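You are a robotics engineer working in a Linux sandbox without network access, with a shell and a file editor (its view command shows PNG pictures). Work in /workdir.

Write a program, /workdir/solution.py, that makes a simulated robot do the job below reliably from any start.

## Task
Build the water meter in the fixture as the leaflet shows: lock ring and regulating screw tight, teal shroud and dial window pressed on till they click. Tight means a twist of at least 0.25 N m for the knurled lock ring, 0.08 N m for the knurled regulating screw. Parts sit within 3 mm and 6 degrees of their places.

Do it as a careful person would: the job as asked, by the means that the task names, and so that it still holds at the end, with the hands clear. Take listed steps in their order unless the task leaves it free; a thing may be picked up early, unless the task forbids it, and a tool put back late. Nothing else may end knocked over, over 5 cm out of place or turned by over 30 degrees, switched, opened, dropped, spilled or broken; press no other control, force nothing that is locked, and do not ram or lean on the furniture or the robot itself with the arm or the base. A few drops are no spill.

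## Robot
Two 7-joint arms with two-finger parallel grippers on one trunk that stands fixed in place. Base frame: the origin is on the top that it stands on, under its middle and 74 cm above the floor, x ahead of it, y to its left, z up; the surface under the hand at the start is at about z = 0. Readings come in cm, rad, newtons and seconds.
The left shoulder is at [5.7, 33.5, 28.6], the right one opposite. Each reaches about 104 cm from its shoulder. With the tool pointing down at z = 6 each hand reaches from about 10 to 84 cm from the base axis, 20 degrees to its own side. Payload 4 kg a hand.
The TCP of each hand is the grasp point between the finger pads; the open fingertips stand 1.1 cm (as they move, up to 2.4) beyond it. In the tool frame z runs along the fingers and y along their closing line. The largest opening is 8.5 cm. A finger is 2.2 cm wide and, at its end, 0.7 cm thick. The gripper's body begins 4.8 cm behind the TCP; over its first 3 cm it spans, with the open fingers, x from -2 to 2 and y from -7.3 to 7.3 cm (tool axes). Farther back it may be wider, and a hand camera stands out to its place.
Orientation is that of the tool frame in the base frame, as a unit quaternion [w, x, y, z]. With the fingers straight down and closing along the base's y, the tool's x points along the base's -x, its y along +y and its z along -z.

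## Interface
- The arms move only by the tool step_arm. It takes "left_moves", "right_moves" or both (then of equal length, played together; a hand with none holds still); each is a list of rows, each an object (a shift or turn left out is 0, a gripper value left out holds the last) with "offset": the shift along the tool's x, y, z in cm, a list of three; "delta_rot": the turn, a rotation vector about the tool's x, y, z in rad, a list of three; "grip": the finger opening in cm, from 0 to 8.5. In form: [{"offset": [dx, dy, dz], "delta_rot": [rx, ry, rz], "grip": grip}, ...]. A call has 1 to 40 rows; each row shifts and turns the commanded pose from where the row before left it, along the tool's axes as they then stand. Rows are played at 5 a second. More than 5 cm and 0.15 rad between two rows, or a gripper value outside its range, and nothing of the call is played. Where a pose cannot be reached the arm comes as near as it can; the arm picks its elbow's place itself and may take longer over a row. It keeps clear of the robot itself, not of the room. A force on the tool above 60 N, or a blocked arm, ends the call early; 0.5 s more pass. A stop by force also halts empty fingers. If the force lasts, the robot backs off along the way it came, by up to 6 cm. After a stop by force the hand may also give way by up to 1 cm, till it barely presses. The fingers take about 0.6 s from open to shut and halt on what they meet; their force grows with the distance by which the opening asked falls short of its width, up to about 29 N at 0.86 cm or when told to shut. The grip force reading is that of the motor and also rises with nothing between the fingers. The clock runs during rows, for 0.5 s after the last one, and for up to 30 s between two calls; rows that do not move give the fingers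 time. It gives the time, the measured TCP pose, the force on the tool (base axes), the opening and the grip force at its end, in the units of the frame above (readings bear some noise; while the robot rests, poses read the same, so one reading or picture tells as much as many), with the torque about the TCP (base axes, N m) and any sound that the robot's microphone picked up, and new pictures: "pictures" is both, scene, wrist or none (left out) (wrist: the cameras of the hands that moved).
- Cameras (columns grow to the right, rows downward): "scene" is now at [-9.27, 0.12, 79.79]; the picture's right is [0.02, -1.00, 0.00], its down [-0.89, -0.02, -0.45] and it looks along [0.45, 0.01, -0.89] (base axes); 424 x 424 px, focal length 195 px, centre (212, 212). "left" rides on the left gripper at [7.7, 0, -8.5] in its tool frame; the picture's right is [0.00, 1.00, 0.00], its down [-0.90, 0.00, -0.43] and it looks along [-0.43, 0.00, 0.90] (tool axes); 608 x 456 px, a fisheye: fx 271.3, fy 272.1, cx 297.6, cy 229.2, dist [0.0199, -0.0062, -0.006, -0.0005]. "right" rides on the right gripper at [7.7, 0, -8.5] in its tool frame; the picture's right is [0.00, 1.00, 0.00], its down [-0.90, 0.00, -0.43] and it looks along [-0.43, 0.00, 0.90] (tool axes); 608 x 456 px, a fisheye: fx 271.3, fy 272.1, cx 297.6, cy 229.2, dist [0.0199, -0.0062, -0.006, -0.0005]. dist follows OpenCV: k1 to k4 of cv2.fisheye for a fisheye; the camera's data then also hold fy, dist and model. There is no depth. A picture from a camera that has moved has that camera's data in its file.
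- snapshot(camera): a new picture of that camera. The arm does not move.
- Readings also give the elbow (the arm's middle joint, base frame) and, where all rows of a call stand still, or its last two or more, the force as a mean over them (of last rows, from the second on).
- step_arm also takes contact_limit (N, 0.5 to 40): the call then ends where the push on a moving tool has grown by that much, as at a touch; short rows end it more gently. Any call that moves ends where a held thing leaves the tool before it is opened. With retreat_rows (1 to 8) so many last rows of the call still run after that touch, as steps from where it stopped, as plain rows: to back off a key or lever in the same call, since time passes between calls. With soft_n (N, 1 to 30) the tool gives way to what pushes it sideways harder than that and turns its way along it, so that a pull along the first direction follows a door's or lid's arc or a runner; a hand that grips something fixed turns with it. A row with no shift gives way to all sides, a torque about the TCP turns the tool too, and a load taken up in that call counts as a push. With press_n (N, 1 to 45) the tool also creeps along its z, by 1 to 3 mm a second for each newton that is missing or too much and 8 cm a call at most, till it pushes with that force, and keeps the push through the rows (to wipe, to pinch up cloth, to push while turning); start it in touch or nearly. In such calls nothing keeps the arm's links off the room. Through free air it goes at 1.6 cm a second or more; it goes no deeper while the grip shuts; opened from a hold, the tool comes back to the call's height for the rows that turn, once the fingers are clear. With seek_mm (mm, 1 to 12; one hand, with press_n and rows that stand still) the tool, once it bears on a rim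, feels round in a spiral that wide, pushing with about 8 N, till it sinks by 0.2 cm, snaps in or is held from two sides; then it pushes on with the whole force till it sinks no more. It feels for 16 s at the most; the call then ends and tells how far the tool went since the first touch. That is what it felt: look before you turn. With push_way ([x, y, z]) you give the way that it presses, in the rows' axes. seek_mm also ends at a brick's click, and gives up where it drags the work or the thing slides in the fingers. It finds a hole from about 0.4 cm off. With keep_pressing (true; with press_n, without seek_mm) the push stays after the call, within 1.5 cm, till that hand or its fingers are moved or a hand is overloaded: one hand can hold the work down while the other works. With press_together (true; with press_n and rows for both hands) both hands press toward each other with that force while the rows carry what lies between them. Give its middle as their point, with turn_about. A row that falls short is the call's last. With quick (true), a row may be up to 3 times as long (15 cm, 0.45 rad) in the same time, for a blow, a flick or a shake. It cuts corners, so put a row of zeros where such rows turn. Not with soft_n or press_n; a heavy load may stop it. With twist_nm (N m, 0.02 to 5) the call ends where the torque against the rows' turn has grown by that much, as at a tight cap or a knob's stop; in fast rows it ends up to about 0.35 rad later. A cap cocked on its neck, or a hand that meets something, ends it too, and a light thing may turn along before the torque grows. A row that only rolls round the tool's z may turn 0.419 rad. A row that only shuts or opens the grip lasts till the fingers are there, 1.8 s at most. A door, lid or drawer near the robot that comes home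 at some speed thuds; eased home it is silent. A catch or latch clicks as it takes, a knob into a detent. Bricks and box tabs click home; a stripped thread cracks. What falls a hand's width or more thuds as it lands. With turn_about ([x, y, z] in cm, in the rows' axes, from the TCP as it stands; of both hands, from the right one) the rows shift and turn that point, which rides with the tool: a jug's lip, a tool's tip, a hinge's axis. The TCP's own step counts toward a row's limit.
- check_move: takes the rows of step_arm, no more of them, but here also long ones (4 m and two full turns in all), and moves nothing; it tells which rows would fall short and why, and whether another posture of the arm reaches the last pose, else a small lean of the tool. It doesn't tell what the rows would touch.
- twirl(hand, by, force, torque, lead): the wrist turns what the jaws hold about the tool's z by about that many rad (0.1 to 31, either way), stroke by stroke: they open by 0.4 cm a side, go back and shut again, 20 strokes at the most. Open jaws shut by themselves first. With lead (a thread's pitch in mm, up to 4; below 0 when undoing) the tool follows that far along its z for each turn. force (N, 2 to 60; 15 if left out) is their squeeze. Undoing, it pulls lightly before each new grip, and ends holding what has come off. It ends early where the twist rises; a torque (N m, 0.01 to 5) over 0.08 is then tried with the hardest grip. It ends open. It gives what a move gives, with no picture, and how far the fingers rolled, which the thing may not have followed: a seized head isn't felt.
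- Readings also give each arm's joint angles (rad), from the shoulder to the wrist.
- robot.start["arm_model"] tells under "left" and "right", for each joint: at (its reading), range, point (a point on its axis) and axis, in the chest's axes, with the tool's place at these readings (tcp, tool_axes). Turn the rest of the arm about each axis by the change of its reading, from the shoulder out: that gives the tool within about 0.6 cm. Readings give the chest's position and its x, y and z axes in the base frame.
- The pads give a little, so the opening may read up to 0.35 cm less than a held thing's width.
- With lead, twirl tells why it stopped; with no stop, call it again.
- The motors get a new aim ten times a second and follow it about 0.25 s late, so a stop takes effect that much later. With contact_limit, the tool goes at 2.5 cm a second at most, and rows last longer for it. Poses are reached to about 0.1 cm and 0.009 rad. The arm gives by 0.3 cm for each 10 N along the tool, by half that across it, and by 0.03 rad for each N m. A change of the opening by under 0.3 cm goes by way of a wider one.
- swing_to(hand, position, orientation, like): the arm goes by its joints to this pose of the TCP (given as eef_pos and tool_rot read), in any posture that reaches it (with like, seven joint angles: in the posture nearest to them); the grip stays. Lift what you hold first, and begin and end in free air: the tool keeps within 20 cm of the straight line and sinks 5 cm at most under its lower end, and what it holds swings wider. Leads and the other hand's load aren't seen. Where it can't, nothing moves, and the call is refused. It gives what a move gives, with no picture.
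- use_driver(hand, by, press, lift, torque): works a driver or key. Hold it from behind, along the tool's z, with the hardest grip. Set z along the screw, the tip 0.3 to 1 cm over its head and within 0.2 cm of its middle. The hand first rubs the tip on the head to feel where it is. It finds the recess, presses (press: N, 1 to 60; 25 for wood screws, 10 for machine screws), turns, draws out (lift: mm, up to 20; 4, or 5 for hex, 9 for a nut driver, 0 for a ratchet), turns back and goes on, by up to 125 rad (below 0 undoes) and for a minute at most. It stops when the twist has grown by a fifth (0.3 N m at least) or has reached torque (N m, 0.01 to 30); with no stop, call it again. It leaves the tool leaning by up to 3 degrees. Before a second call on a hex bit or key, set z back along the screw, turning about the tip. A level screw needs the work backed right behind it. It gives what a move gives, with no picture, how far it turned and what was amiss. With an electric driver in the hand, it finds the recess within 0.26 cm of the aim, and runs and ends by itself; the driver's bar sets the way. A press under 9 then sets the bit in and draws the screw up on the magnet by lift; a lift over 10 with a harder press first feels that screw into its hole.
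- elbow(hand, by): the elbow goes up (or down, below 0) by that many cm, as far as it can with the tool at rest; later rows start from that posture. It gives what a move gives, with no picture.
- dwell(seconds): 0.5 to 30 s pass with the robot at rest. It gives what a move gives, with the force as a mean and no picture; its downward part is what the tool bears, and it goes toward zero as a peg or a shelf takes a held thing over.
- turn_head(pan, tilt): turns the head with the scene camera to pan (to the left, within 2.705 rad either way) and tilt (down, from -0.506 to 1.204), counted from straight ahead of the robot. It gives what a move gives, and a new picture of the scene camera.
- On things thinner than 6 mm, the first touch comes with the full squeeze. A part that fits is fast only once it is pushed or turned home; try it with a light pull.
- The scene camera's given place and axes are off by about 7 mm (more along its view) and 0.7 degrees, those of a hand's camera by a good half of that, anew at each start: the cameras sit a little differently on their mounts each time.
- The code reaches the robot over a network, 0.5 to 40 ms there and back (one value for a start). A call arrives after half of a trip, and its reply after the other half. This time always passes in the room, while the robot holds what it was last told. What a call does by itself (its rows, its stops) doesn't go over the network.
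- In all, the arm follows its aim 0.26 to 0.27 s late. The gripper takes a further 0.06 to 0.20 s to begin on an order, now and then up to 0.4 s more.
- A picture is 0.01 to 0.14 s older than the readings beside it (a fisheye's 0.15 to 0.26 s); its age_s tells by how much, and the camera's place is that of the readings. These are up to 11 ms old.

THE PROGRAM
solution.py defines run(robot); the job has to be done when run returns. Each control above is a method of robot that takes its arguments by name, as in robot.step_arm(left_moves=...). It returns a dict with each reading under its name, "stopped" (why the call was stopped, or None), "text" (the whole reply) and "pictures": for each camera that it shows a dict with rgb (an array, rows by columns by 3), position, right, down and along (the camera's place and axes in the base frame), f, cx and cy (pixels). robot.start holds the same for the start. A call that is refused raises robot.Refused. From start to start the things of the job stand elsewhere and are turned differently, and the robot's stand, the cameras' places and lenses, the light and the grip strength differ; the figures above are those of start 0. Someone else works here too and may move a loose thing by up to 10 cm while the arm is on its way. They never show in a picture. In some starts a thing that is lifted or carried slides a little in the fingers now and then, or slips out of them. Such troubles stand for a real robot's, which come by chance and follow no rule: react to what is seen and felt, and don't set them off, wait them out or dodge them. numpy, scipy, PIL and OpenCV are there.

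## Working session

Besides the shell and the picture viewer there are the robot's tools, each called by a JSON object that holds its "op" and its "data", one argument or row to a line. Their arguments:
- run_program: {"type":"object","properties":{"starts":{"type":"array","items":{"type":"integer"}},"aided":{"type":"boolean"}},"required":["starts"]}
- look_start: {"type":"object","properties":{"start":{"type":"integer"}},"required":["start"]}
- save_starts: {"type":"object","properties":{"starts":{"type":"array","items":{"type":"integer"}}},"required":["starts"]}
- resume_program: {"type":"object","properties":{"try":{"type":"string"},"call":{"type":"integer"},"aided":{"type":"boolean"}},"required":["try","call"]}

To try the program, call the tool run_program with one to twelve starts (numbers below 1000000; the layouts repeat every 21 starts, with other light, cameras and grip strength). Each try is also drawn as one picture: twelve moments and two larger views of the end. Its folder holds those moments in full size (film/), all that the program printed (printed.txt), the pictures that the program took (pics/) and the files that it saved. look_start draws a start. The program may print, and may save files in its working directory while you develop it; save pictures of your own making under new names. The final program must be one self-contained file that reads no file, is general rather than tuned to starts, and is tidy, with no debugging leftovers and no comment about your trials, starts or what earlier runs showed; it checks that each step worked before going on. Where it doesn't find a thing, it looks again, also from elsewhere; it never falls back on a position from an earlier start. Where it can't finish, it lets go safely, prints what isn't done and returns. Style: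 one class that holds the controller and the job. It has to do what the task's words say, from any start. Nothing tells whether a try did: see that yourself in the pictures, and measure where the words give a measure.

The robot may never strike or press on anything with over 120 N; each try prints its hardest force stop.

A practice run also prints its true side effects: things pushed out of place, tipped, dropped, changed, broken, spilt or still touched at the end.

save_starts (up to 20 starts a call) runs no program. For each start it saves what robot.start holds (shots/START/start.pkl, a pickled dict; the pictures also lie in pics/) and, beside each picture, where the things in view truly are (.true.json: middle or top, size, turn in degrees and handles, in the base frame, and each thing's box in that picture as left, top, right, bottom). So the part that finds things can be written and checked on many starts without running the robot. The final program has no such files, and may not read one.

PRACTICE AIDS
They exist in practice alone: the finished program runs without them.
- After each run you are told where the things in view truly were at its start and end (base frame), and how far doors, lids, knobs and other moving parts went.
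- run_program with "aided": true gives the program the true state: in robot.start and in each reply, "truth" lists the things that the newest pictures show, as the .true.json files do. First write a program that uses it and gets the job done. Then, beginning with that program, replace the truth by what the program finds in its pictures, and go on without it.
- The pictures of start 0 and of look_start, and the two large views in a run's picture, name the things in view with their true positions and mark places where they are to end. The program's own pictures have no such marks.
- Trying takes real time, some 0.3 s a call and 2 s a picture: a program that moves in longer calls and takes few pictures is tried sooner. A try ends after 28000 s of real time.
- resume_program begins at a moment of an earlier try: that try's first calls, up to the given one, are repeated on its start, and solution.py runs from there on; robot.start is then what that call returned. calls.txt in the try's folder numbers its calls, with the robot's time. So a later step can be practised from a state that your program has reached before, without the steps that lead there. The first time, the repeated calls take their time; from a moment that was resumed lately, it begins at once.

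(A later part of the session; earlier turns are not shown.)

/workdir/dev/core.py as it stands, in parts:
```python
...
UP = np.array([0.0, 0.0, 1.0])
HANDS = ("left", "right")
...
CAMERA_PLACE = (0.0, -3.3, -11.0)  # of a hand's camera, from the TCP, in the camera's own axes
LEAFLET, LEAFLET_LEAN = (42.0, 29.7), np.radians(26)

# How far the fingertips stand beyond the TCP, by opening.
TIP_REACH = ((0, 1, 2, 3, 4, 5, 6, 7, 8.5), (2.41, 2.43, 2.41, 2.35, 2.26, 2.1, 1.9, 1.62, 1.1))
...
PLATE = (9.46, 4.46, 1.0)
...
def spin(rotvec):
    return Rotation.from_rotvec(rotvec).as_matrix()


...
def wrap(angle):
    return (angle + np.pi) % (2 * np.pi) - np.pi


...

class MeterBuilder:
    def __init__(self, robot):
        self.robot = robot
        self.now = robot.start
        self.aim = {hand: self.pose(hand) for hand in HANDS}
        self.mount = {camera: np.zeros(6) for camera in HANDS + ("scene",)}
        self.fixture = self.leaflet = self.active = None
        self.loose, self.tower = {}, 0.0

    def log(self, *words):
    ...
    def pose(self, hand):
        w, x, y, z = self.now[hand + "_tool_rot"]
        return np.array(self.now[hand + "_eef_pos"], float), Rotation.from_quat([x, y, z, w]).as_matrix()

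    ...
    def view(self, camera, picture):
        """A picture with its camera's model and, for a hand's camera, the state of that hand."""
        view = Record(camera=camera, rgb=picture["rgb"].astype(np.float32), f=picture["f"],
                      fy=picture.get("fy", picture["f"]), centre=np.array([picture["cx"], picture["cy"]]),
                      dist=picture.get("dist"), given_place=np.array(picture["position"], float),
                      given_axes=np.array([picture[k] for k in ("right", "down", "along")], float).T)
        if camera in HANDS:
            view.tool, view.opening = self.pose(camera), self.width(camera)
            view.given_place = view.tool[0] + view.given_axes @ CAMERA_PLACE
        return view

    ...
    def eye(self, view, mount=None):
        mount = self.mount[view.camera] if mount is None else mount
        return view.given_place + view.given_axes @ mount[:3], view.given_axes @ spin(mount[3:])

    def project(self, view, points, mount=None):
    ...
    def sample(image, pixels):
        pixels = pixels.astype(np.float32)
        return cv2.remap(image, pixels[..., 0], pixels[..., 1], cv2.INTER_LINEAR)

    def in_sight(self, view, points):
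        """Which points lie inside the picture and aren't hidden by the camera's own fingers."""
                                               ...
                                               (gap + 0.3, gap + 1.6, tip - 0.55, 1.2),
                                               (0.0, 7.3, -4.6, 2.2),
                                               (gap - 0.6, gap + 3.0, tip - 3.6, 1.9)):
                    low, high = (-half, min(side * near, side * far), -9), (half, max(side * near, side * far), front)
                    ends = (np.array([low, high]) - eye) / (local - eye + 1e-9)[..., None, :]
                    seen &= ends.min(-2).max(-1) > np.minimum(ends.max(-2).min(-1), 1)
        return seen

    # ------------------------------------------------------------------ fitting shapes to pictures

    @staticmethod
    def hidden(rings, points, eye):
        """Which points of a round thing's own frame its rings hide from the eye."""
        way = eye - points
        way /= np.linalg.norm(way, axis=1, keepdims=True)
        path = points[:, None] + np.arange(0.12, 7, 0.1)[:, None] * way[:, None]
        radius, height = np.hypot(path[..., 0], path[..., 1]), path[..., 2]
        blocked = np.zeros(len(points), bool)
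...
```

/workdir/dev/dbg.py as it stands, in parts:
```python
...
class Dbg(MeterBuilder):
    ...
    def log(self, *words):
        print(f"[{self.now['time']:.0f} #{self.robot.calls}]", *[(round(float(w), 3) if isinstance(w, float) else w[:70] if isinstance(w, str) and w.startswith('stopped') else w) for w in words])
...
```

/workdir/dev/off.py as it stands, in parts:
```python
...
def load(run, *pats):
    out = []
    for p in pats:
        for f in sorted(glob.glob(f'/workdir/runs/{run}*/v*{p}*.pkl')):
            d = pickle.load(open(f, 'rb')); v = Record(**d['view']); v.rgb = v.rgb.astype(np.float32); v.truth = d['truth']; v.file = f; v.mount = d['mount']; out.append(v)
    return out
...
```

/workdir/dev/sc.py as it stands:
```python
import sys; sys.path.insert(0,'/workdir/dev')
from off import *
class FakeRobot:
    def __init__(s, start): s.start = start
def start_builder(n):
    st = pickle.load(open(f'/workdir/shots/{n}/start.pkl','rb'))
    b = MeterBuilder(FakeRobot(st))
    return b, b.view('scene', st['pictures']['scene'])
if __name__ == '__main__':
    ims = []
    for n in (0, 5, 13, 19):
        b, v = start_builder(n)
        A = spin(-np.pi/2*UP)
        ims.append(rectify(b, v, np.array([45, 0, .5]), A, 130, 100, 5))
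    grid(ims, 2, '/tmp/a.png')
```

View /tmp/a.png

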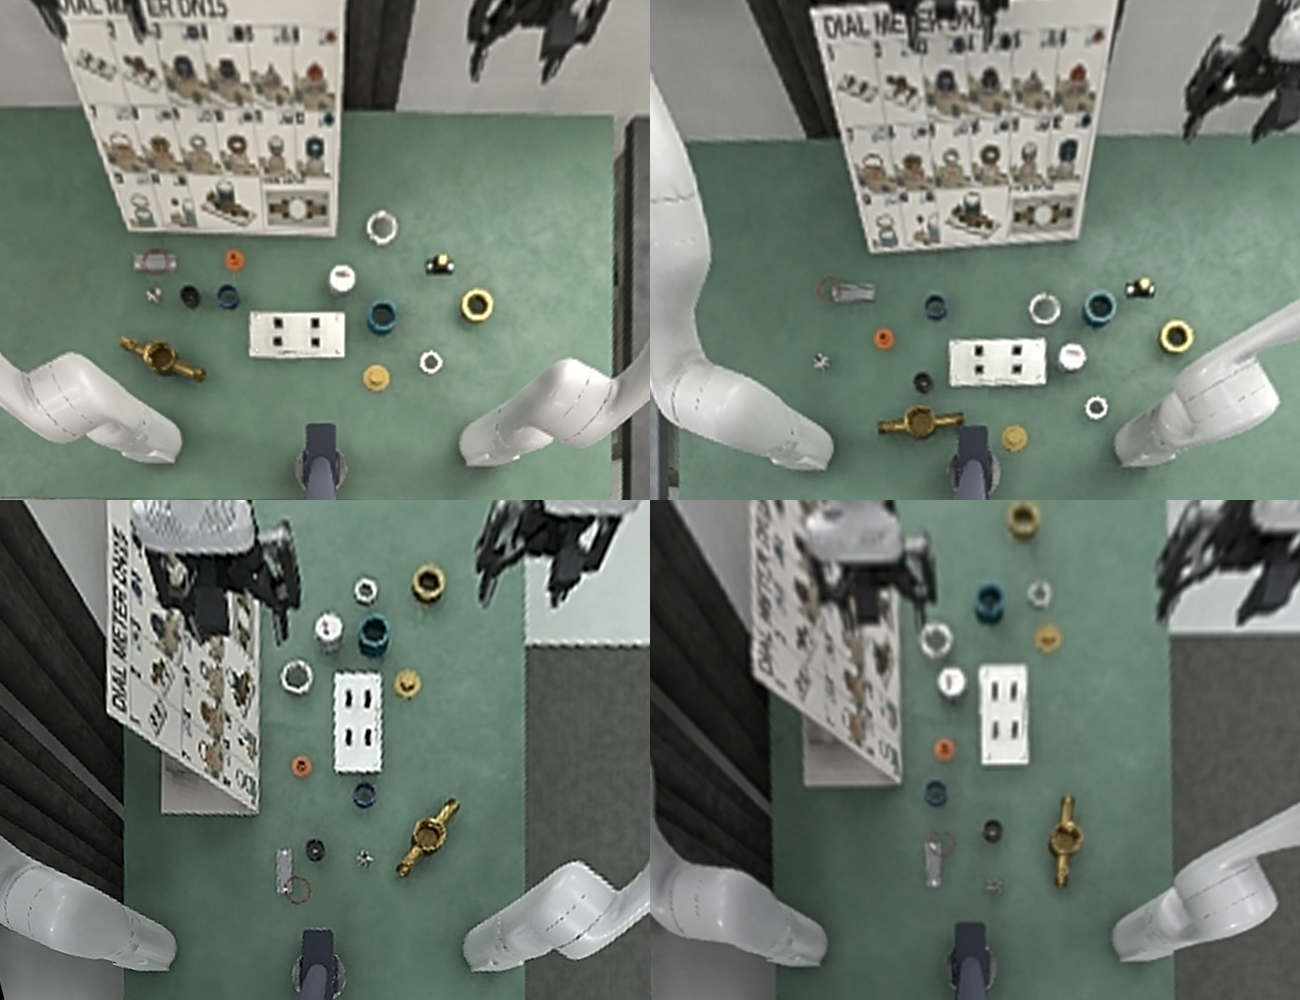

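```bash
cd /workdir; cat > dev/sc2.py <<'EOF'
import sys, time; sys.path.insert(0,'/workdir/dev')
from sc import *
def tint(rgb):
    light = np.log(rgb + 8)
    return light[..., ::2] - light[..., 1:2]
def ground(b, view, centre, half, pitch, height):
    steps = np.arange(-half, half + pitch / 2, pitch)
    points = np.stack(np.broadcast_arrays(centre[0] + steps[:, None], centre[1] + steps, height), -1)
    return points, b.sample(view.rgb, b.project(view, points))
def search(pattern, size, pitch, yaws):
    steps = np.arange(-int(size / pitch), int(size / pitch) + 1) * pitch
    x, y = np.meshgrid(steps, steps, indexing='ij')
    best = turn = None
    for yaw in yaws:
        u, v = x * np.cos(yaw) + y * np.sin(yaw), y * np.cos(yaw) - x * np.sin(yaw)
        s = sum(w * cv2.filter2D(layer.astype(np.float32), -1, (m / m.sum()).astype(np.float32), borderType=cv2.BORDER_CONSTANT) for w, layer, m in pattern(u, v))
        if best is None: best, turn = s, np.full(s.shape, yaw)
        else: turn = np.where(s > best, yaw, turn); best = np.maximum(s, best)
    return best, turn
for n in range(21):
    b, v = start_builder(n); t0 = time.time()
    P, im = ground(b, v, (45, 0), 60, 0.4, 0.7)
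    mid = np.median(im[60:200, 75:225].reshape(-1, 3), 0)
    mat = np.exp(-(np.linalg.norm(tint(im) - tint(mid), axis=2) / 0.14) ** 2)
    white = np.clip(im.min(2) / mid[1] * 3 - 2.3, 0, 1)
    def fx(u, v):
        u, v = abs(u), abs(v); out = np.maximum(u - PLATE[0], v - PLATE[1])
        post = (abs(u - 3.7) < 0.9) & (abs(v - 1.8) < 0.6)
        return [(.5, white, (out < -0.4) & ~post), (-.25, white, post), (.5, mat, (out > 0.6) & (out < 2))]
    s, turn = search(fx, 13, 0.4, np.radians(np.arange(-135, 45, 3)))
    i = np.unravel_index(s.argmax(), s.shape); F, yaw = P[i], turn[i]
    far = np.linalg.norm(P - F, axis=2) > 8
    out = f'{n} mat {mid} fixture {F[:2]} {np.degrees(yaw):.0f} s={s[i]:.2f} next={s[far].max():.2f}'
    P, im = ground(b, v, F, 55, 0.5, 0.2)
    mat = np.exp(-(np.linalg.norm(tint(im) - tint(mid), axis=2) / 0.14) ** 2)
    def lf(u, v):
        along = abs(u) < 21
        return [(.4, mat, along & (v < -0.4) & (v > -2)), (.3, 1 - mat, along & (v > 0.4) & (v < 4)), (.3, mat, (abs(abs(u) - 23) < 1.5) & (abs(v - 1) < 1.5))]
    res = []
    for side in (0, np.pi):
        s, turn = search(lf, 26, 0.5, yaw + side + np.radians(np.arange(-24, 25, 2)))
        s[(P - F) @ spin((yaw + side) * UP)[:, 1] < 5] = 0
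        i = np.unravel_index(s.argmax(), s.shape); res.append((s[i], P[i], turn[i]))
    res.sort(key=lambda r: -r[0]); s, L, lyaw = res[0]
    import json
    t = [t for t in json.load(open(f'/workdir/shots/{n}/pics/000_scene.true.json'))if 'leaflet' in t['name']][0] if 0 else None
    txt = open('/workdir/layouts.txt').read().split('== ')[n + 1]; l = [x for x in txt.split('\n') if 'leaflet' in x][0]
    import re; q = list(map(float, re.findall(r'-?[\d.]+', l))); A = spin(np.radians(q[6]) * UP); L0 = np.array([q[0], q[1], 0]) - 9.65 * A[:, 1]
    print(out, f'| leaflet err {((L - L0) @ A)[:2]} {np.degrees(wrap(lyaw)) - q[6]:.0f} s={s:.2f} other={res[1][0]:.2f} rel {((L0 - F) @ A)[:2]} t={time.time() - t0:.1f}')
EOF
python3 dev/sc2.py
```

```text
0 mat [112.465 132.808 113.748] fixture [28.2  5.6] -93 s=0.92 next=0.74 | leaflet err [-0.234  0.144] 0 s=0.92 other=0.80 rel [-13.113  19.626] t=2.8
1 mat [111.762 134.149 117.091] fixture [28.2  4.4] -93 s=0.91 next=0.74 | leaflet err [1.259 0.904] 2 s=0.88 other=0.78 rel [ 6.104 21.011] t=2.8
2 mat [107.322 130.038 113.281] fixture [22.6  0.4] -93 s=0.90 next=0.71 | leaflet err [-1.   -0.25] -1 s=0.87 other=0.75 rel [-2.5  19.75] t=2.7
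3 mat [128.208 149.939 126.5  ] fixture [28.6  5.2] -87 s=0.93 next=0.73 | leaflet err [-0.927  0.589] 0 s=0.93 other=0.78 rel [ 2.194 23.01 ] t=3.3
4 mat [108.146 135.261 119.792] fixture [27.8  4. ] -87 s=0.91 next=0.68 | leaflet err [ 0.94  -0.123] 0 s=0.92 other=0.77 rel [-6.279 21.046] t=2.1
5 mat [102.714 123.426 107.497] fixture [22.6 -4.8] -87 s=0.89 next=0.74 | leaflet err [-0.239 -0.652] 0 s=0.92 other=0.81 rel [-3.051 23.856] t=2.8
6 mat [127.225 147.827 126.255] fixture [22.6  6. ] -90 s=0.91 next=0.75 | leaflet err [-0.712 -0.449] 0 s=0.91 other=0.76 rel [-4.713 22.923] t=2.8
7 mat [118.246 141.348 119.167] fixture [27.8  6.8] -93 s=0.93 next=0.73 | leaflet err [-1.881 -0.201] -1 s=0.90 other=0.83 rel [-8.925 21.689] t=2.9
8 mat [110.397 128.181 110.062] fixture [27.8  6. ] -93 s=0.89 next=0.74 | leaflet err [-0.78  -0.638] 0 s=0.90 other=0.78 rel [-4.809 24.239] t=2.3
9 mat [114.168 133.281 114.781] fixture [23.   0.8] -87 s=0.86 next=0.71 | leaflet err [-0.615  0.244] -1 s=0.87 other=0.76 rel [ 5.093 20.838] t=2.2
10 mat [109.405 128.536 114.528] fixture [21.8 -1.2] -93 s=0.89 next=0.71 | leaflet err [ 1.5  -1.15] -1 s=0.85 other=0.70 rel [-1.   21.15] t=2.2
11 mat [ 94.469 113.688  98.844] fixture [23.8  0.8] -87 s=0.89 next=0.74 | leaflet err [-0.806  1.59 ] 0 s=0.89 other=0.80 rel [ 4.89  22.145] t=2.4
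12 mat [ 98.938 122.062 104.244] fixture [27.8  4.8] -93 s=0.94 next=0.73 | leaflet err [ 0.506 -0.31 ] -1 s=0.94 other=0.83 rel [-7.347 24.345] t=2.1
13 mat [ 94.218 115.5   102.061] fixture [50.6 -6.8] -3 s=0.88 next=0.71 | leaflet err [-6.9   0.75] -5 s=0.84 other=0.79 rel [ 2.9  18.75] t=2.9
14 mat [ 89.096 105.447  91.344] fixture [51. -8.] 0 s=0.86 next=0.70 | leaflet err [ 0.01  -1.252] -3 s=0.88 other=0.79 rel [ 6.321 20.144] t=2.3
15 mat [114.884 134.485 116.695] fixture [27.8  5.6] -87 s=0.91 next=0.73 | leaflet err [-0.669 -0.04 ] 0 s=0.90 other=0.76 rel [ 0.045 21.554] t=3.0
16 mat [ 90.359 107.167  93.018] fixture [49.  -7.6] 0 s=0.88 next=0.73 | leaflet err [-0.88  -0.636] -1 s=0.90 other=0.78 rel [ 9.754 21.985] t=2.5
17 mat [106.232 129.061 114.062] fixture [51.8 -7.2] 0 s=0.86 next=0.72 | leaflet err [1.482 0.745] -1 s=0.87 other=0.81 rel [ 2.578 21.694] t=2.3
18 mat [ 82.096 107.194  98.821] fixture [27.4 -4.4] -93 s=0.92 next=0.73 | leaflet err [-0.925 -0.368] 0 s=0.91 other=0.78 rel [-9.422 20.19 ] t=2.7
19 mat [ 92.603 110.531  99.093] fixture [52.2 -6. ] 3 s=0.79 next=0.70 | leaflet err [-7.8   1.55] -3 s=0.83 other=0.80 rel [ 5.8  18.95] t=2.7
20 mat [111.621 134.03  116.541] fixture [27.4  5.6] -87 s=0.90 next=0.73 | leaflet err [-0.344 -0.703] 1 s=0.89 other=0.74 rel [ 1.851 22.202] t=2.4
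```

```bash
cd /workdir; python3 - <<'EOF'
import re
s = open('dev/core.py').read()
s = s.replace('''LEAFLET, LEAFLET_LEAN = (42.0, 29.7), np.radians(26)
''', '''LEAFLET, LEAFLET_LEAN = (42.0, 29.7), np.radians(26)
MAT = np.array([110, 132, 114], np.float32)  # pictures are scaled so that the mat has this colour
''')
s = s.replace('''class MeterBuilder:
''', '''def yaw_of(axes):
    return float(np.arctan2(-axes[0, 1], axes[1, 1]))


def tint(rgb):
    """Red and blue against green, whatever the brightness."""
    light = np.log(rgb + 8)
    return light[..., ::2] - light[..., 1:2]


def likeness(rgb, colour, spread):
    return np.exp(-((tint(rgb) - tint(np.array(colour, np.float32))) ** 2).sum(-1) / spread ** 2)


class Trouble(Exception):
    """A step did not work out."""


class MeterBuilder:
''')
s = s.replace('''        if camera in HANDS:
            view.tool, view.opening''', '''        view.mat, pixels = MAT, view.rgb[::4, ::4].reshape(-1, 3)
        for spread in (0.17, 0.1):
            view.mat = np.median(np.vstack([pixels[likeness(pixels, view.mat, spread) > 0.5], view.mat]), axis=0)
        if camera in HANDS:
            view.tool, view.opening''')
s = s.replace('''    # ------------------------------------------------------------------ fitting shapes to pictures
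''', '''    # ------------------------------------------------------------------ finding things

    def ground(self, views, centre, half, pitch, height):
        """A map of a level square, each place taken from the views that look down on it most steeply."""
        def grid(count, step):
            steps = (np.arange(count) - (count - 1) / 2) * step
            return np.stack(np.broadcast_arrays(centre[0] + steps[:, None], centre[1] + steps, height), -1)

        count = int(half / pitch / 2)
        coarse, image, total = grid(count, 4 * pitch), 1e-9 * MAT, 1e-9
        for view in views:
            way = self.eye(view)[0] - coarse
            seen = cv2.erode(self.in_sight(view, coarse).astype(np.float32), np.ones((2, 2)))
            weight = seen * np.maximum(way[..., 2] / np.linalg.norm(way, axis=2), 0.45) ** 12
            pixels, weight = (cv2.resize(a.astype(np.float32), None, fx=4, fy=4)
                              for a in (self.project(view, coarse), weight))
            image, total = image + weight[..., None] * self.sample(view.rgb, pixels) * MAT / view.mat, total + weight
        return Record(points=grid(4 * count, pitch), rgb=(image / total[..., None]).astype(np.float32),
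                      seen=(total > 2e-5).astype(np.float32), pitch=pitch)

    @staticmethod
    def average(ground, layer, mask):
        """The mean of a map's layer under a mask, for every place of the mask."""
        mask = mask.astype(np.float32)
        total = cv2.filter2D(layer.astype(np.float32) * ground.seen, -1, mask, borderType=cv2.BORDER_CONSTANT)
        seen = cv2.filter2D(ground.seen, -1, np.abs(mask), borderType=cv2.BORDER_CONSTANT)
        return total / np.maximum(seen, 0.7 * np.abs(mask).sum())

    def search(self, ground, pattern, size, yaws):
        """Slides and turns a pattern of (layer, mask) pairs over a map; gives the best score and its pose."""
        steps = np.arange(-int(size / ground.pitch), int(size / ground.pitch) + 1) * ground.pitch
        x, y = np.meshgrid(steps, steps, indexing="ij")
        found = []
        for yaw in yaws:
            pairs = pattern(x * np.cos(yaw) + y * np.sin(yaw), y * np.cos(yaw) - x * np.sin(yaw))
            score = np.prod([np.maximum(self.average(ground, *pair), 0) for pair in pairs], axis=0) ** (1 / len(pairs))
            best = np.unravel_index(score.argmax(), score.shape)
            found.append((float(score[best]), (ground.points[best] * (1, 1, 0), spin(yaw * UP))))
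        return max(found, key=lambda each: each[0])

    def find_fixture(self, ground, yaws):
        """A white plate with four dark posts and the mat all round."""
        white, mat = np.clip(3 * ground.rgb.min(2) / MAT[1] - 2.3, 0, 1), likeness(ground.rgb, MAT, 0.14)

        def pattern(u, v):
            outside = np.maximum(abs(u) - PLATE[0], abs(v) - PLATE[1])
            post = (abs(abs(u) - 3.7) < 0.9) & (abs(abs(v) - 1.8) < 0.6)
            return [(white, np.clip(-outside, 0, 0.5) * (outside > -1.5)), (1 - white, post),
                    (mat, np.clip(outside - 0.2, 0, 0.5) * (outside < 1.8))]
        return self.search(ground, pattern, 13, yaws)

    def find_leaflet(self, ground, yaws):
        """Its lower edge: paper behind it, the mat before it and beyond both of its ends."""
        mat, half = likeness(ground.rgb, MAT, 0.14), LEAFLET[0] / 2
        paper = (1 - mat) * np.clip(4 * ground.rgb[..., 0] / MAT[0] - 3, 0, 1)

        def pattern(u, v):
            return [(mat, np.clip(-v, 0, 0.5) * (v > -2) * (abs(u) < half)),
                    (paper, np.clip(v, 0, 0.5) * (v < 1.5) * (abs(u) < half)),
                    (1 - mat, (abs(v - 4) < 2) & (abs(u) < half - 3))] + [
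                    (mat, (abs(u - side * (half + 2)) < 1.5) & (abs(v - 0.7) < 0.7)) for side in (-1, 1)]
        return self.search(ground, pattern, half + 4, yaws)

    # ------------------------------------------------------------------ fitting shapes to pictures
''')
open('dev/core.py','w').write(s)
EOF
cat > dev/sc2.py <<'EOF'
import sys, time, re; sys.path.insert(0,'/workdir/dev')
from sc import *
for n in range(21):
    b, v = start_builder(n); t0 = time.time()
    g = b.ground([v], (45, 0), 60, 0.5, 1.0)
    s, F = b.find_fixture(g, np.radians(np.arange(0, 180, 4)))
    g.seen[np.linalg.norm(g.points - F[0], axis=2) < 8] = 0
    s2, _ = b.find_fixture(g, np.radians(np.arange(0, 180, 4)))
    out = f'{n} mat {v.mat} fixture {F[0][:2]} {np.degrees(yaw_of(F[1])):.0f} s={s:.2f} next={s2:.2f}'
    res = []
    for side in (0, np.pi):
        yaw = yaw_of(F[1]) + side
        g = b.ground([v], F[0] + spin(yaw * UP) @ (0, 35, 0), 45, 0.5, 0.2)
        res.append(b.find_leaflet(g, yaw + np.radians(np.arange(-24, 25, 2))))
    res.sort(key=lambda r: -r[0]); s, (L, LA) = res[0]
    txt = open('/workdir/layouts.txt').read().split('== ')[n + 1]; l = [x for x in txt.split('\n') if 'leaflet' in x][0]
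    q = list(map(float, re.findall(r'-?[\d.]+', l))); A = spin(np.radians(q[6]) * UP); L0 = np.array([q[0], q[1], 0]) - 9.65 * A[:, 1]
    print(out, f'| leaflet err {((L - L0) @ A)[:2]} {np.degrees(yaw_of(LA)) - q[6]:.0f} s={s:.2f} other={res[1][0]:.2f} t={time.time() - t0:.1f}')
EOF
python3 dev/sc2.py
```

```text
0 mat [106. 129. 111.] fixture [28.25  5.75] 88 s=0.89 next=0.78 | leaflet err [-0.409 -0.08 ] -1 s=0.92 other=0.73 t=2.6
1 mat [107. 132. 115.] fixture [28.25  4.25] 88 s=0.90 next=0.77 | leaflet err [0.893 0.663] 1 s=0.87 other=0.75 t=2.7
2 mat [100. 127. 110.] fixture [22.75  0.25] 92 s=0.89 next=0.80 | leaflet err [-0.321 -0.371] -0 s=0.91 other=0.74 t=2.8
3 mat [123. 146. 123.] fixture [28.75  5.25] 88 s=0.94 next=0.78 | leaflet err [-0.526  0.989] 1 s=0.91 other=0.75 t=3.1
4 mat [104. 134. 119.] fixture [27.75  4.25] 92 s=0.89 next=0.73 | leaflet err [1.188 0.097] 1 s=0.92 other=0.77 t=2.6
5 mat [101. 125. 109.] fixture [22.75 -4.75] 92 s=0.87 next=0.77 | leaflet err [-0.267 -0.772] 1 s=0.91 other=0.79 t=2.7
6 mat [121. 145. 124.] fixture [22.25  5.75] 92 s=0.93 next=0.76 | leaflet err [-0.879 -0.043] -0 s=0.93 other=0.74 t=3.5
7 mat [112. 137. 116.] fixture [27.75  6.75] 88 s=0.95 next=0.76 | leaflet err [-1.328 -0.466] -0 s=0.90 other=0.76 t=3.0
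8 mat [103. 124. 106.] fixture [27.75  5.75] 88 s=0.85 next=0.76 | leaflet err [-1.055 -0.454] -1 s=0.93 other=0.77 t=2.8
9 mat [109. 132. 113.] fixture [23.25  0.75] 92 s=0.85 next=0.74 | leaflet err [-0.54   0.212] -0 s=0.89 other=0.73 t=2.5
10 mat [103. 129. 114.] fixture [21.75 -1.25] 88 s=0.90 next=0.75 | leaflet err [ 2.021 -1.471] -0 s=0.91 other=0.78 t=2.4
11 mat [ 92. 114.  99.] fixture [23.75  0.75] 92 s=0.88 next=0.77 | leaflet err [-1.253  1.306] -1 s=0.89 other=0.73 t=2.4
12 mat [ 97. 122. 104.] fixture [27.75  4.75] 88 s=0.91 next=0.76 | leaflet err [ 0.54  -0.133] -2 s=0.94 other=0.78 t=2.5
13 mat [ 82. 104.  92.] fixture [50.75 -6.75] -0 s=0.90 next=0.81 | leaflet err [-5.    1.05] -4 s=0.84 other=0.78 t=3.4
14 mat [77. 95. 81.] fixture [71.75 -1.75] 4 s=0.81 next=0.81 | leaflet err [ 0.075 -0.838] -1 s=0.88 other=0.78 t=2.4
15 mat [109. 131. 114.] fixture [27.75  5.75] 92 s=0.86 next=0.75 | leaflet err [-0.796 -0.359] -1 s=0.90 other=0.77 t=2.4
16 mat [ 82. 101.  87.] fixture [ 76.75 -17.75] 12 s=0.84 next=0.82 | leaflet err [-1.159 -0.796] -1 s=0.88 other=0.73 t=2.6
17 mat [ 96. 121. 106.] fixture [51.75 -7.25] -0 s=0.89 next=0.87 | leaflet err [1.165 0.918] -3 s=0.82 other=0.75 t=2.7
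18 mat [ 79. 106.  98.] fixture [27.25 -4.75] 88 s=0.87 next=0.75 | leaflet err [-0.605 -0.283] 1 s=0.91 other=0.74 t=2.7
19 mat [ 83. 103.  92.] fixture [73.25 -3.25] 8 s=0.83 next=0.80 | leaflet err [-7.871  1.709] -4 s=0.79 other=0.78 t=3.7
20 mat [101. 127. 110.] fixture [27.25  5.25] 92 s=0.88 next=0.77 | leaflet err [-0.454 -0.608] 2 s=0.91 other=0.76 t=3.4
```

```bash
cd /workdir; python3 - <<'EOF'
s = open('dev/core.py').read()
s = s.replace('''        white, mat = np.clip(3 * ground.rgb.min(2) / MAT[1] - 2.3, 0, 1), likeness(ground.rgb, MAT, 0.14)
''', '''        mat = likeness(ground.rgb, MAT, 0.14)
        white = (1 - mat) * np.clip(3 * ground.rgb.min(2) / MAT[1] - 2.5, 0, 1)
''')
s = s.replace('''axis=0) ** (1 / len(pairs))''', '''axis=0)''')
open('dev/core.py','w').write(s)
EOF
python3 dev/sc2.py
```

```text
0 mat [106. 129. 111.] fixture [28.25  5.75] 88 s=0.64 next=0.33 | leaflet err [-0.409 -0.08 ] -1 s=0.67 other=0.21 t=4.2
1 mat [107. 132. 115.] fixture [28.25  4.25] 88 s=0.70 next=0.30 | leaflet err [0.893 0.663] 1 s=0.49 other=0.23 t=4.0
2 mat [100. 127. 110.] fixture [22.75  0.25] 92 s=0.66 next=0.30 | leaflet err [-0.321 -0.371] -0 s=0.62 other=0.22 t=4.0
3 mat [123. 146. 123.] fixture [28.25  5.25] 92 s=0.76 next=0.30 | leaflet err [-0.968  0.966] 1 s=0.60 other=0.24 t=4.0
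4 mat [104. 134. 119.] fixture [27.75  4.25] 92 s=0.68 next=0.34 | leaflet err [1.188 0.097] 1 s=0.68 other=0.27 t=3.9
5 mat [101. 125. 109.] fixture [22.75 -4.75] 92 s=0.61 next=0.31 | leaflet err [-0.267 -0.772] 1 s=0.63 other=0.30 t=4.0
6 mat [121. 145. 124.] fixture [22.25  5.75] 92 s=0.77 next=0.33 | leaflet err [-0.879 -0.043] -0 s=0.69 other=0.23 t=3.9
7 mat [112. 137. 116.] fixture [27.75  6.75] 88 s=0.76 next=0.33 | leaflet err [-1.328 -0.466] -0 s=0.60 other=0.25 t=3.8
8 mat [103. 124. 106.] fixture [27.75  5.75] 88 s=0.55 next=0.31 | leaflet err [-1.055 -0.454] -1 s=0.69 other=0.27 t=3.6
9 mat [109. 132. 113.] fixture [23.25  0.75] 92 s=0.58 next=0.29 | leaflet err [-0.54   0.212] -0 s=0.57 other=0.21 t=2.8
10 mat [103. 129. 114.] fixture [21.75 -1.25] 88 s=0.68 next=0.33 | leaflet err [ 2.021 -1.471] -0 s=0.64 other=0.28 t=2.3
11 mat [ 92. 114.  99.] fixture [23.75  0.75] 92 s=0.66 next=0.30 | leaflet err [-1.253  1.306] -1 s=0.57 other=0.21 t=3.1
12 mat [ 97. 122. 104.] fixture [27.75  4.75] 88 s=0.70 next=0.34 | leaflet err [ 0.54  -0.133] -2 s=0.73 other=0.28 t=2.5
13 mat [ 82. 104.  92.] fixture [50.75 -6.75] -0 s=0.69 next=0.23 | leaflet err [-5.    1.05] -4 s=0.41 other=0.29 t=2.5
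14 mat [77. 95. 81.] fixture [50.75 -7.75] -0 s=0.45 next=0.27 | leaflet err [ 0.018 -0.752] -1 s=0.49 other=0.30 t=3.4
15 mat [109. 131. 114.] fixture [27.75  5.75] 92 s=0.58 next=0.28 | leaflet err [-0.796 -0.359] -1 s=0.60 other=0.27 t=3.4
16 mat [ 82. 101.  87.] fixture [48.75 -7.75] -0 s=0.53 next=0.25 | leaflet err [-1.378 -0.528] -1 s=0.54 other=0.22 t=3.0
17 mat [ 96. 121. 106.] fixture [51.75 -7.25] -0 s=0.68 next=0.26 | leaflet err [1.165 0.918] -3 s=0.37 other=0.23 t=2.5
18 mat [ 79. 106.  98.] fixture [27.25 -4.75] 88 s=0.65 next=0.33 | leaflet err [-0.605 -0.283] 1 s=0.62 other=0.22 t=3.5
19 mat [ 83. 103.  92.] fixture [52.25 -5.75] -0 s=0.36 next=0.26 | leaflet err [-8.    2.05] -4 s=0.31 other=0.30 t=2.6
20 mat [101. 127. 110.] fixture [27.25  5.25] 92 s=0.64 next=0.30 | leaflet err [-0.454 -0.608] 2 s=0.63 other=0.25 t=2.4
```

```bash
cd /workdir; python3 - <<'EOF'
s = open('dev/core.py').read()
s = s.replace('''        return Record(points=grid(4 * count, pitch), rgb=(image / total[..., None]).astype(np.float32),
                      seen=(total > 2e-5).astype(np.float32), pitch=pitch)
''', '''        image, seen = (image / total[..., None]).astype(np.float32), (total > 2e-5).astype(np.float32)
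        sparse = image[::4, ::4]
        bare = (likeness(sparse, MAT, 0.1) * seen[::4, ::4])[..., None]
        shade = cv2.GaussianBlur(np.dstack([sparse / MAT * bare, bare]), (0, 0), 1.2 / pitch) + 0.02
        image /= cv2.resize(shade[..., :3] / shade[..., 3:], None, fx=4, fy=4)
        return Record(points=grid(4 * count, pitch), rgb=image, seen=seen, pitch=pitch, mat=likeness(image, MAT, 0.14))
''')
s = s.replace('''        mat = likeness(ground.rgb, MAT, 0.14)
        white = (1 - mat) * np.clip(3 * ground.rgb.min(2) / MAT[1] - 2.5, 0, 1)
''', '''        white = (1 - ground.mat) * np.clip(3 * ground.rgb.min(2) / MAT[1] - 2.5, 0, 1)
''')
s = s.replace('''            return [(white, np.clip(-outside, 0, 0.5) * (outside > -1.5)), (1 - white, post),
                    (mat, np.clip(outside - 0.2, 0, 0.5) * (outside < 1.8))]
''', '''            border = np.clip(outside - 0.2, 0, 0.5) * (outside < 1.8)
            return [(white, np.clip(-outside, 0, 0.5) * (outside > -1.5)), (1 - white * (ground.rgb.min(2) > 150), post)] + [
                (ground.mat, border * (side * v > PLATE[1])) for side in (-1, 1)] + [(ground.mat, border * (abs(v) < PLATE[1]))]
''')
s = s.replace('''        mat, half = likeness(ground.rgb, MAT, 0.14), LEAFLET[0] / 2
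''', '''        mat, half = ground.mat, LEAFLET[0] / 2
''')
open('dev/core.py','w').write(s)
EOF
python3 dev/sc2.py
```

```text
0 mat [106. 129. 111.] fixture [28.25  5.75] 88 s=0.55 next=0.18 | leaflet err [-0.409 -0.08 ] -1 s=0.67 other=0.22 t=3.3
1 mat [107. 132. 115.] fixture [28.25  4.25] 88 s=0.64 next=0.19 | leaflet err [0.893 0.663] 1 s=0.58 other=0.24 t=3.2
2 mat [100. 127. 110.] fixture [22.75  0.25] 92 s=0.57 next=0.18 | leaflet err [-0.321 -0.371] -0 s=0.71 other=0.26 t=3.3
3 mat [123. 146. 123.] fixture [28.25  5.25] 92 s=0.73 next=0.23 | leaflet err [-0.968  0.966] 1 s=0.63 other=0.30 t=3.6
4 mat [104. 134. 119.] fixture [27.75  4.25] 92 s=0.63 next=0.17 | leaflet err [1.188 0.097] 1 s=0.75 other=0.31 t=4.5
5 mat [101. 125. 109.] fixture [22.75 -4.75] 92 s=0.53 next=0.19 | leaflet err [-0.767 -0.745] 1 s=0.67 other=0.27 t=3.5
6 mat [121. 145. 124.] fixture [22.25  5.75] 92 s=0.75 next=0.16 | leaflet err [-0.879 -0.043] -0 s=0.69 other=0.23 t=4.0
7 mat [112. 137. 116.] fixture [27.25  6.75] 88 s=0.73 next=0.19 | leaflet err [-1.328 -0.466] -0 s=0.66 other=0.28 t=3.8
8 mat [103. 124. 106.] fixture [27.25  5.75] 88 s=0.49 next=0.18 | leaflet err [-1.055 -0.454] -1 s=0.69 other=0.26 t=4.1
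9 mat [109. 132. 113.] fixture [22.75  0.75] 92 s=0.44 next=0.19 | leaflet err [-1.035  0.282] -0 s=0.56 other=0.20 t=4.7
10 mat [103. 129. 114.] fixture [21.25 -1.25] 88 s=0.63 next=0.22 | leaflet err [ 1.521 -1.471] -0 s=0.64 other=0.31 t=4.8
11 mat [ 92. 114.  99.] fixture [23.25  0.75] 88 s=0.55 next=0.18 | leaflet err [-1.31   1.311] -1 s=0.59 other=0.20 t=5.0
12 mat [ 97. 122. 104.] fixture [27.75  4.75] 88 s=0.67 next=0.19 | leaflet err [ 0.54  -0.133] 0 s=0.74 other=0.31 t=4.1
13 mat [ 82. 104.  92.] fixture [50.25 -6.75] -0 s=0.66 next=0.17 | leaflet err [-4.5   1.05] -4 s=0.39 other=0.26 t=3.9
14 mat [77. 95. 81.] fixture [50.75 -7.75] -0 s=0.55 next=0.14 | leaflet err [ 0.018 -0.752] -1 s=0.54 other=0.25 t=4.5
15 mat [109. 131. 114.] fixture [27.25  5.75] 92 s=0.46 next=0.18 | leaflet err [-1.296 -0.35 ] -1 s=0.60 other=0.30 t=3.7
16 mat [ 82. 101.  87.] fixture [48.25 -7.75] -0 s=0.53 next=0.16 | leaflet err [-1.378 -0.528] -1 s=0.52 other=0.21 t=3.6
17 mat [ 96. 121. 106.] fixture [51.75 -7.25] -0 s=0.58 next=0.18 | leaflet err [1.165 0.918] -3 s=0.46 other=0.22 t=4.5
18 mat [ 79. 106.  98.] fixture [27.25 -4.75] 88 s=0.62 next=0.19 | leaflet err [-0.605 -0.283] 1 s=0.70 other=0.21 t=4.3
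19 mat [ 83. 103.  92.] fixture [52.25 -5.75] -0 s=0.40 next=0.14 | leaflet err [-6.5   2.05] -4 s=0.30 other=0.25 t=3.6
20 mat [101. 127. 110.] fixture [26.75  5.25] 92 s=0.60 next=0.20 | leaflet err [-0.949 -0.538] -0 s=0.68 other=0.29 t=3.8
```

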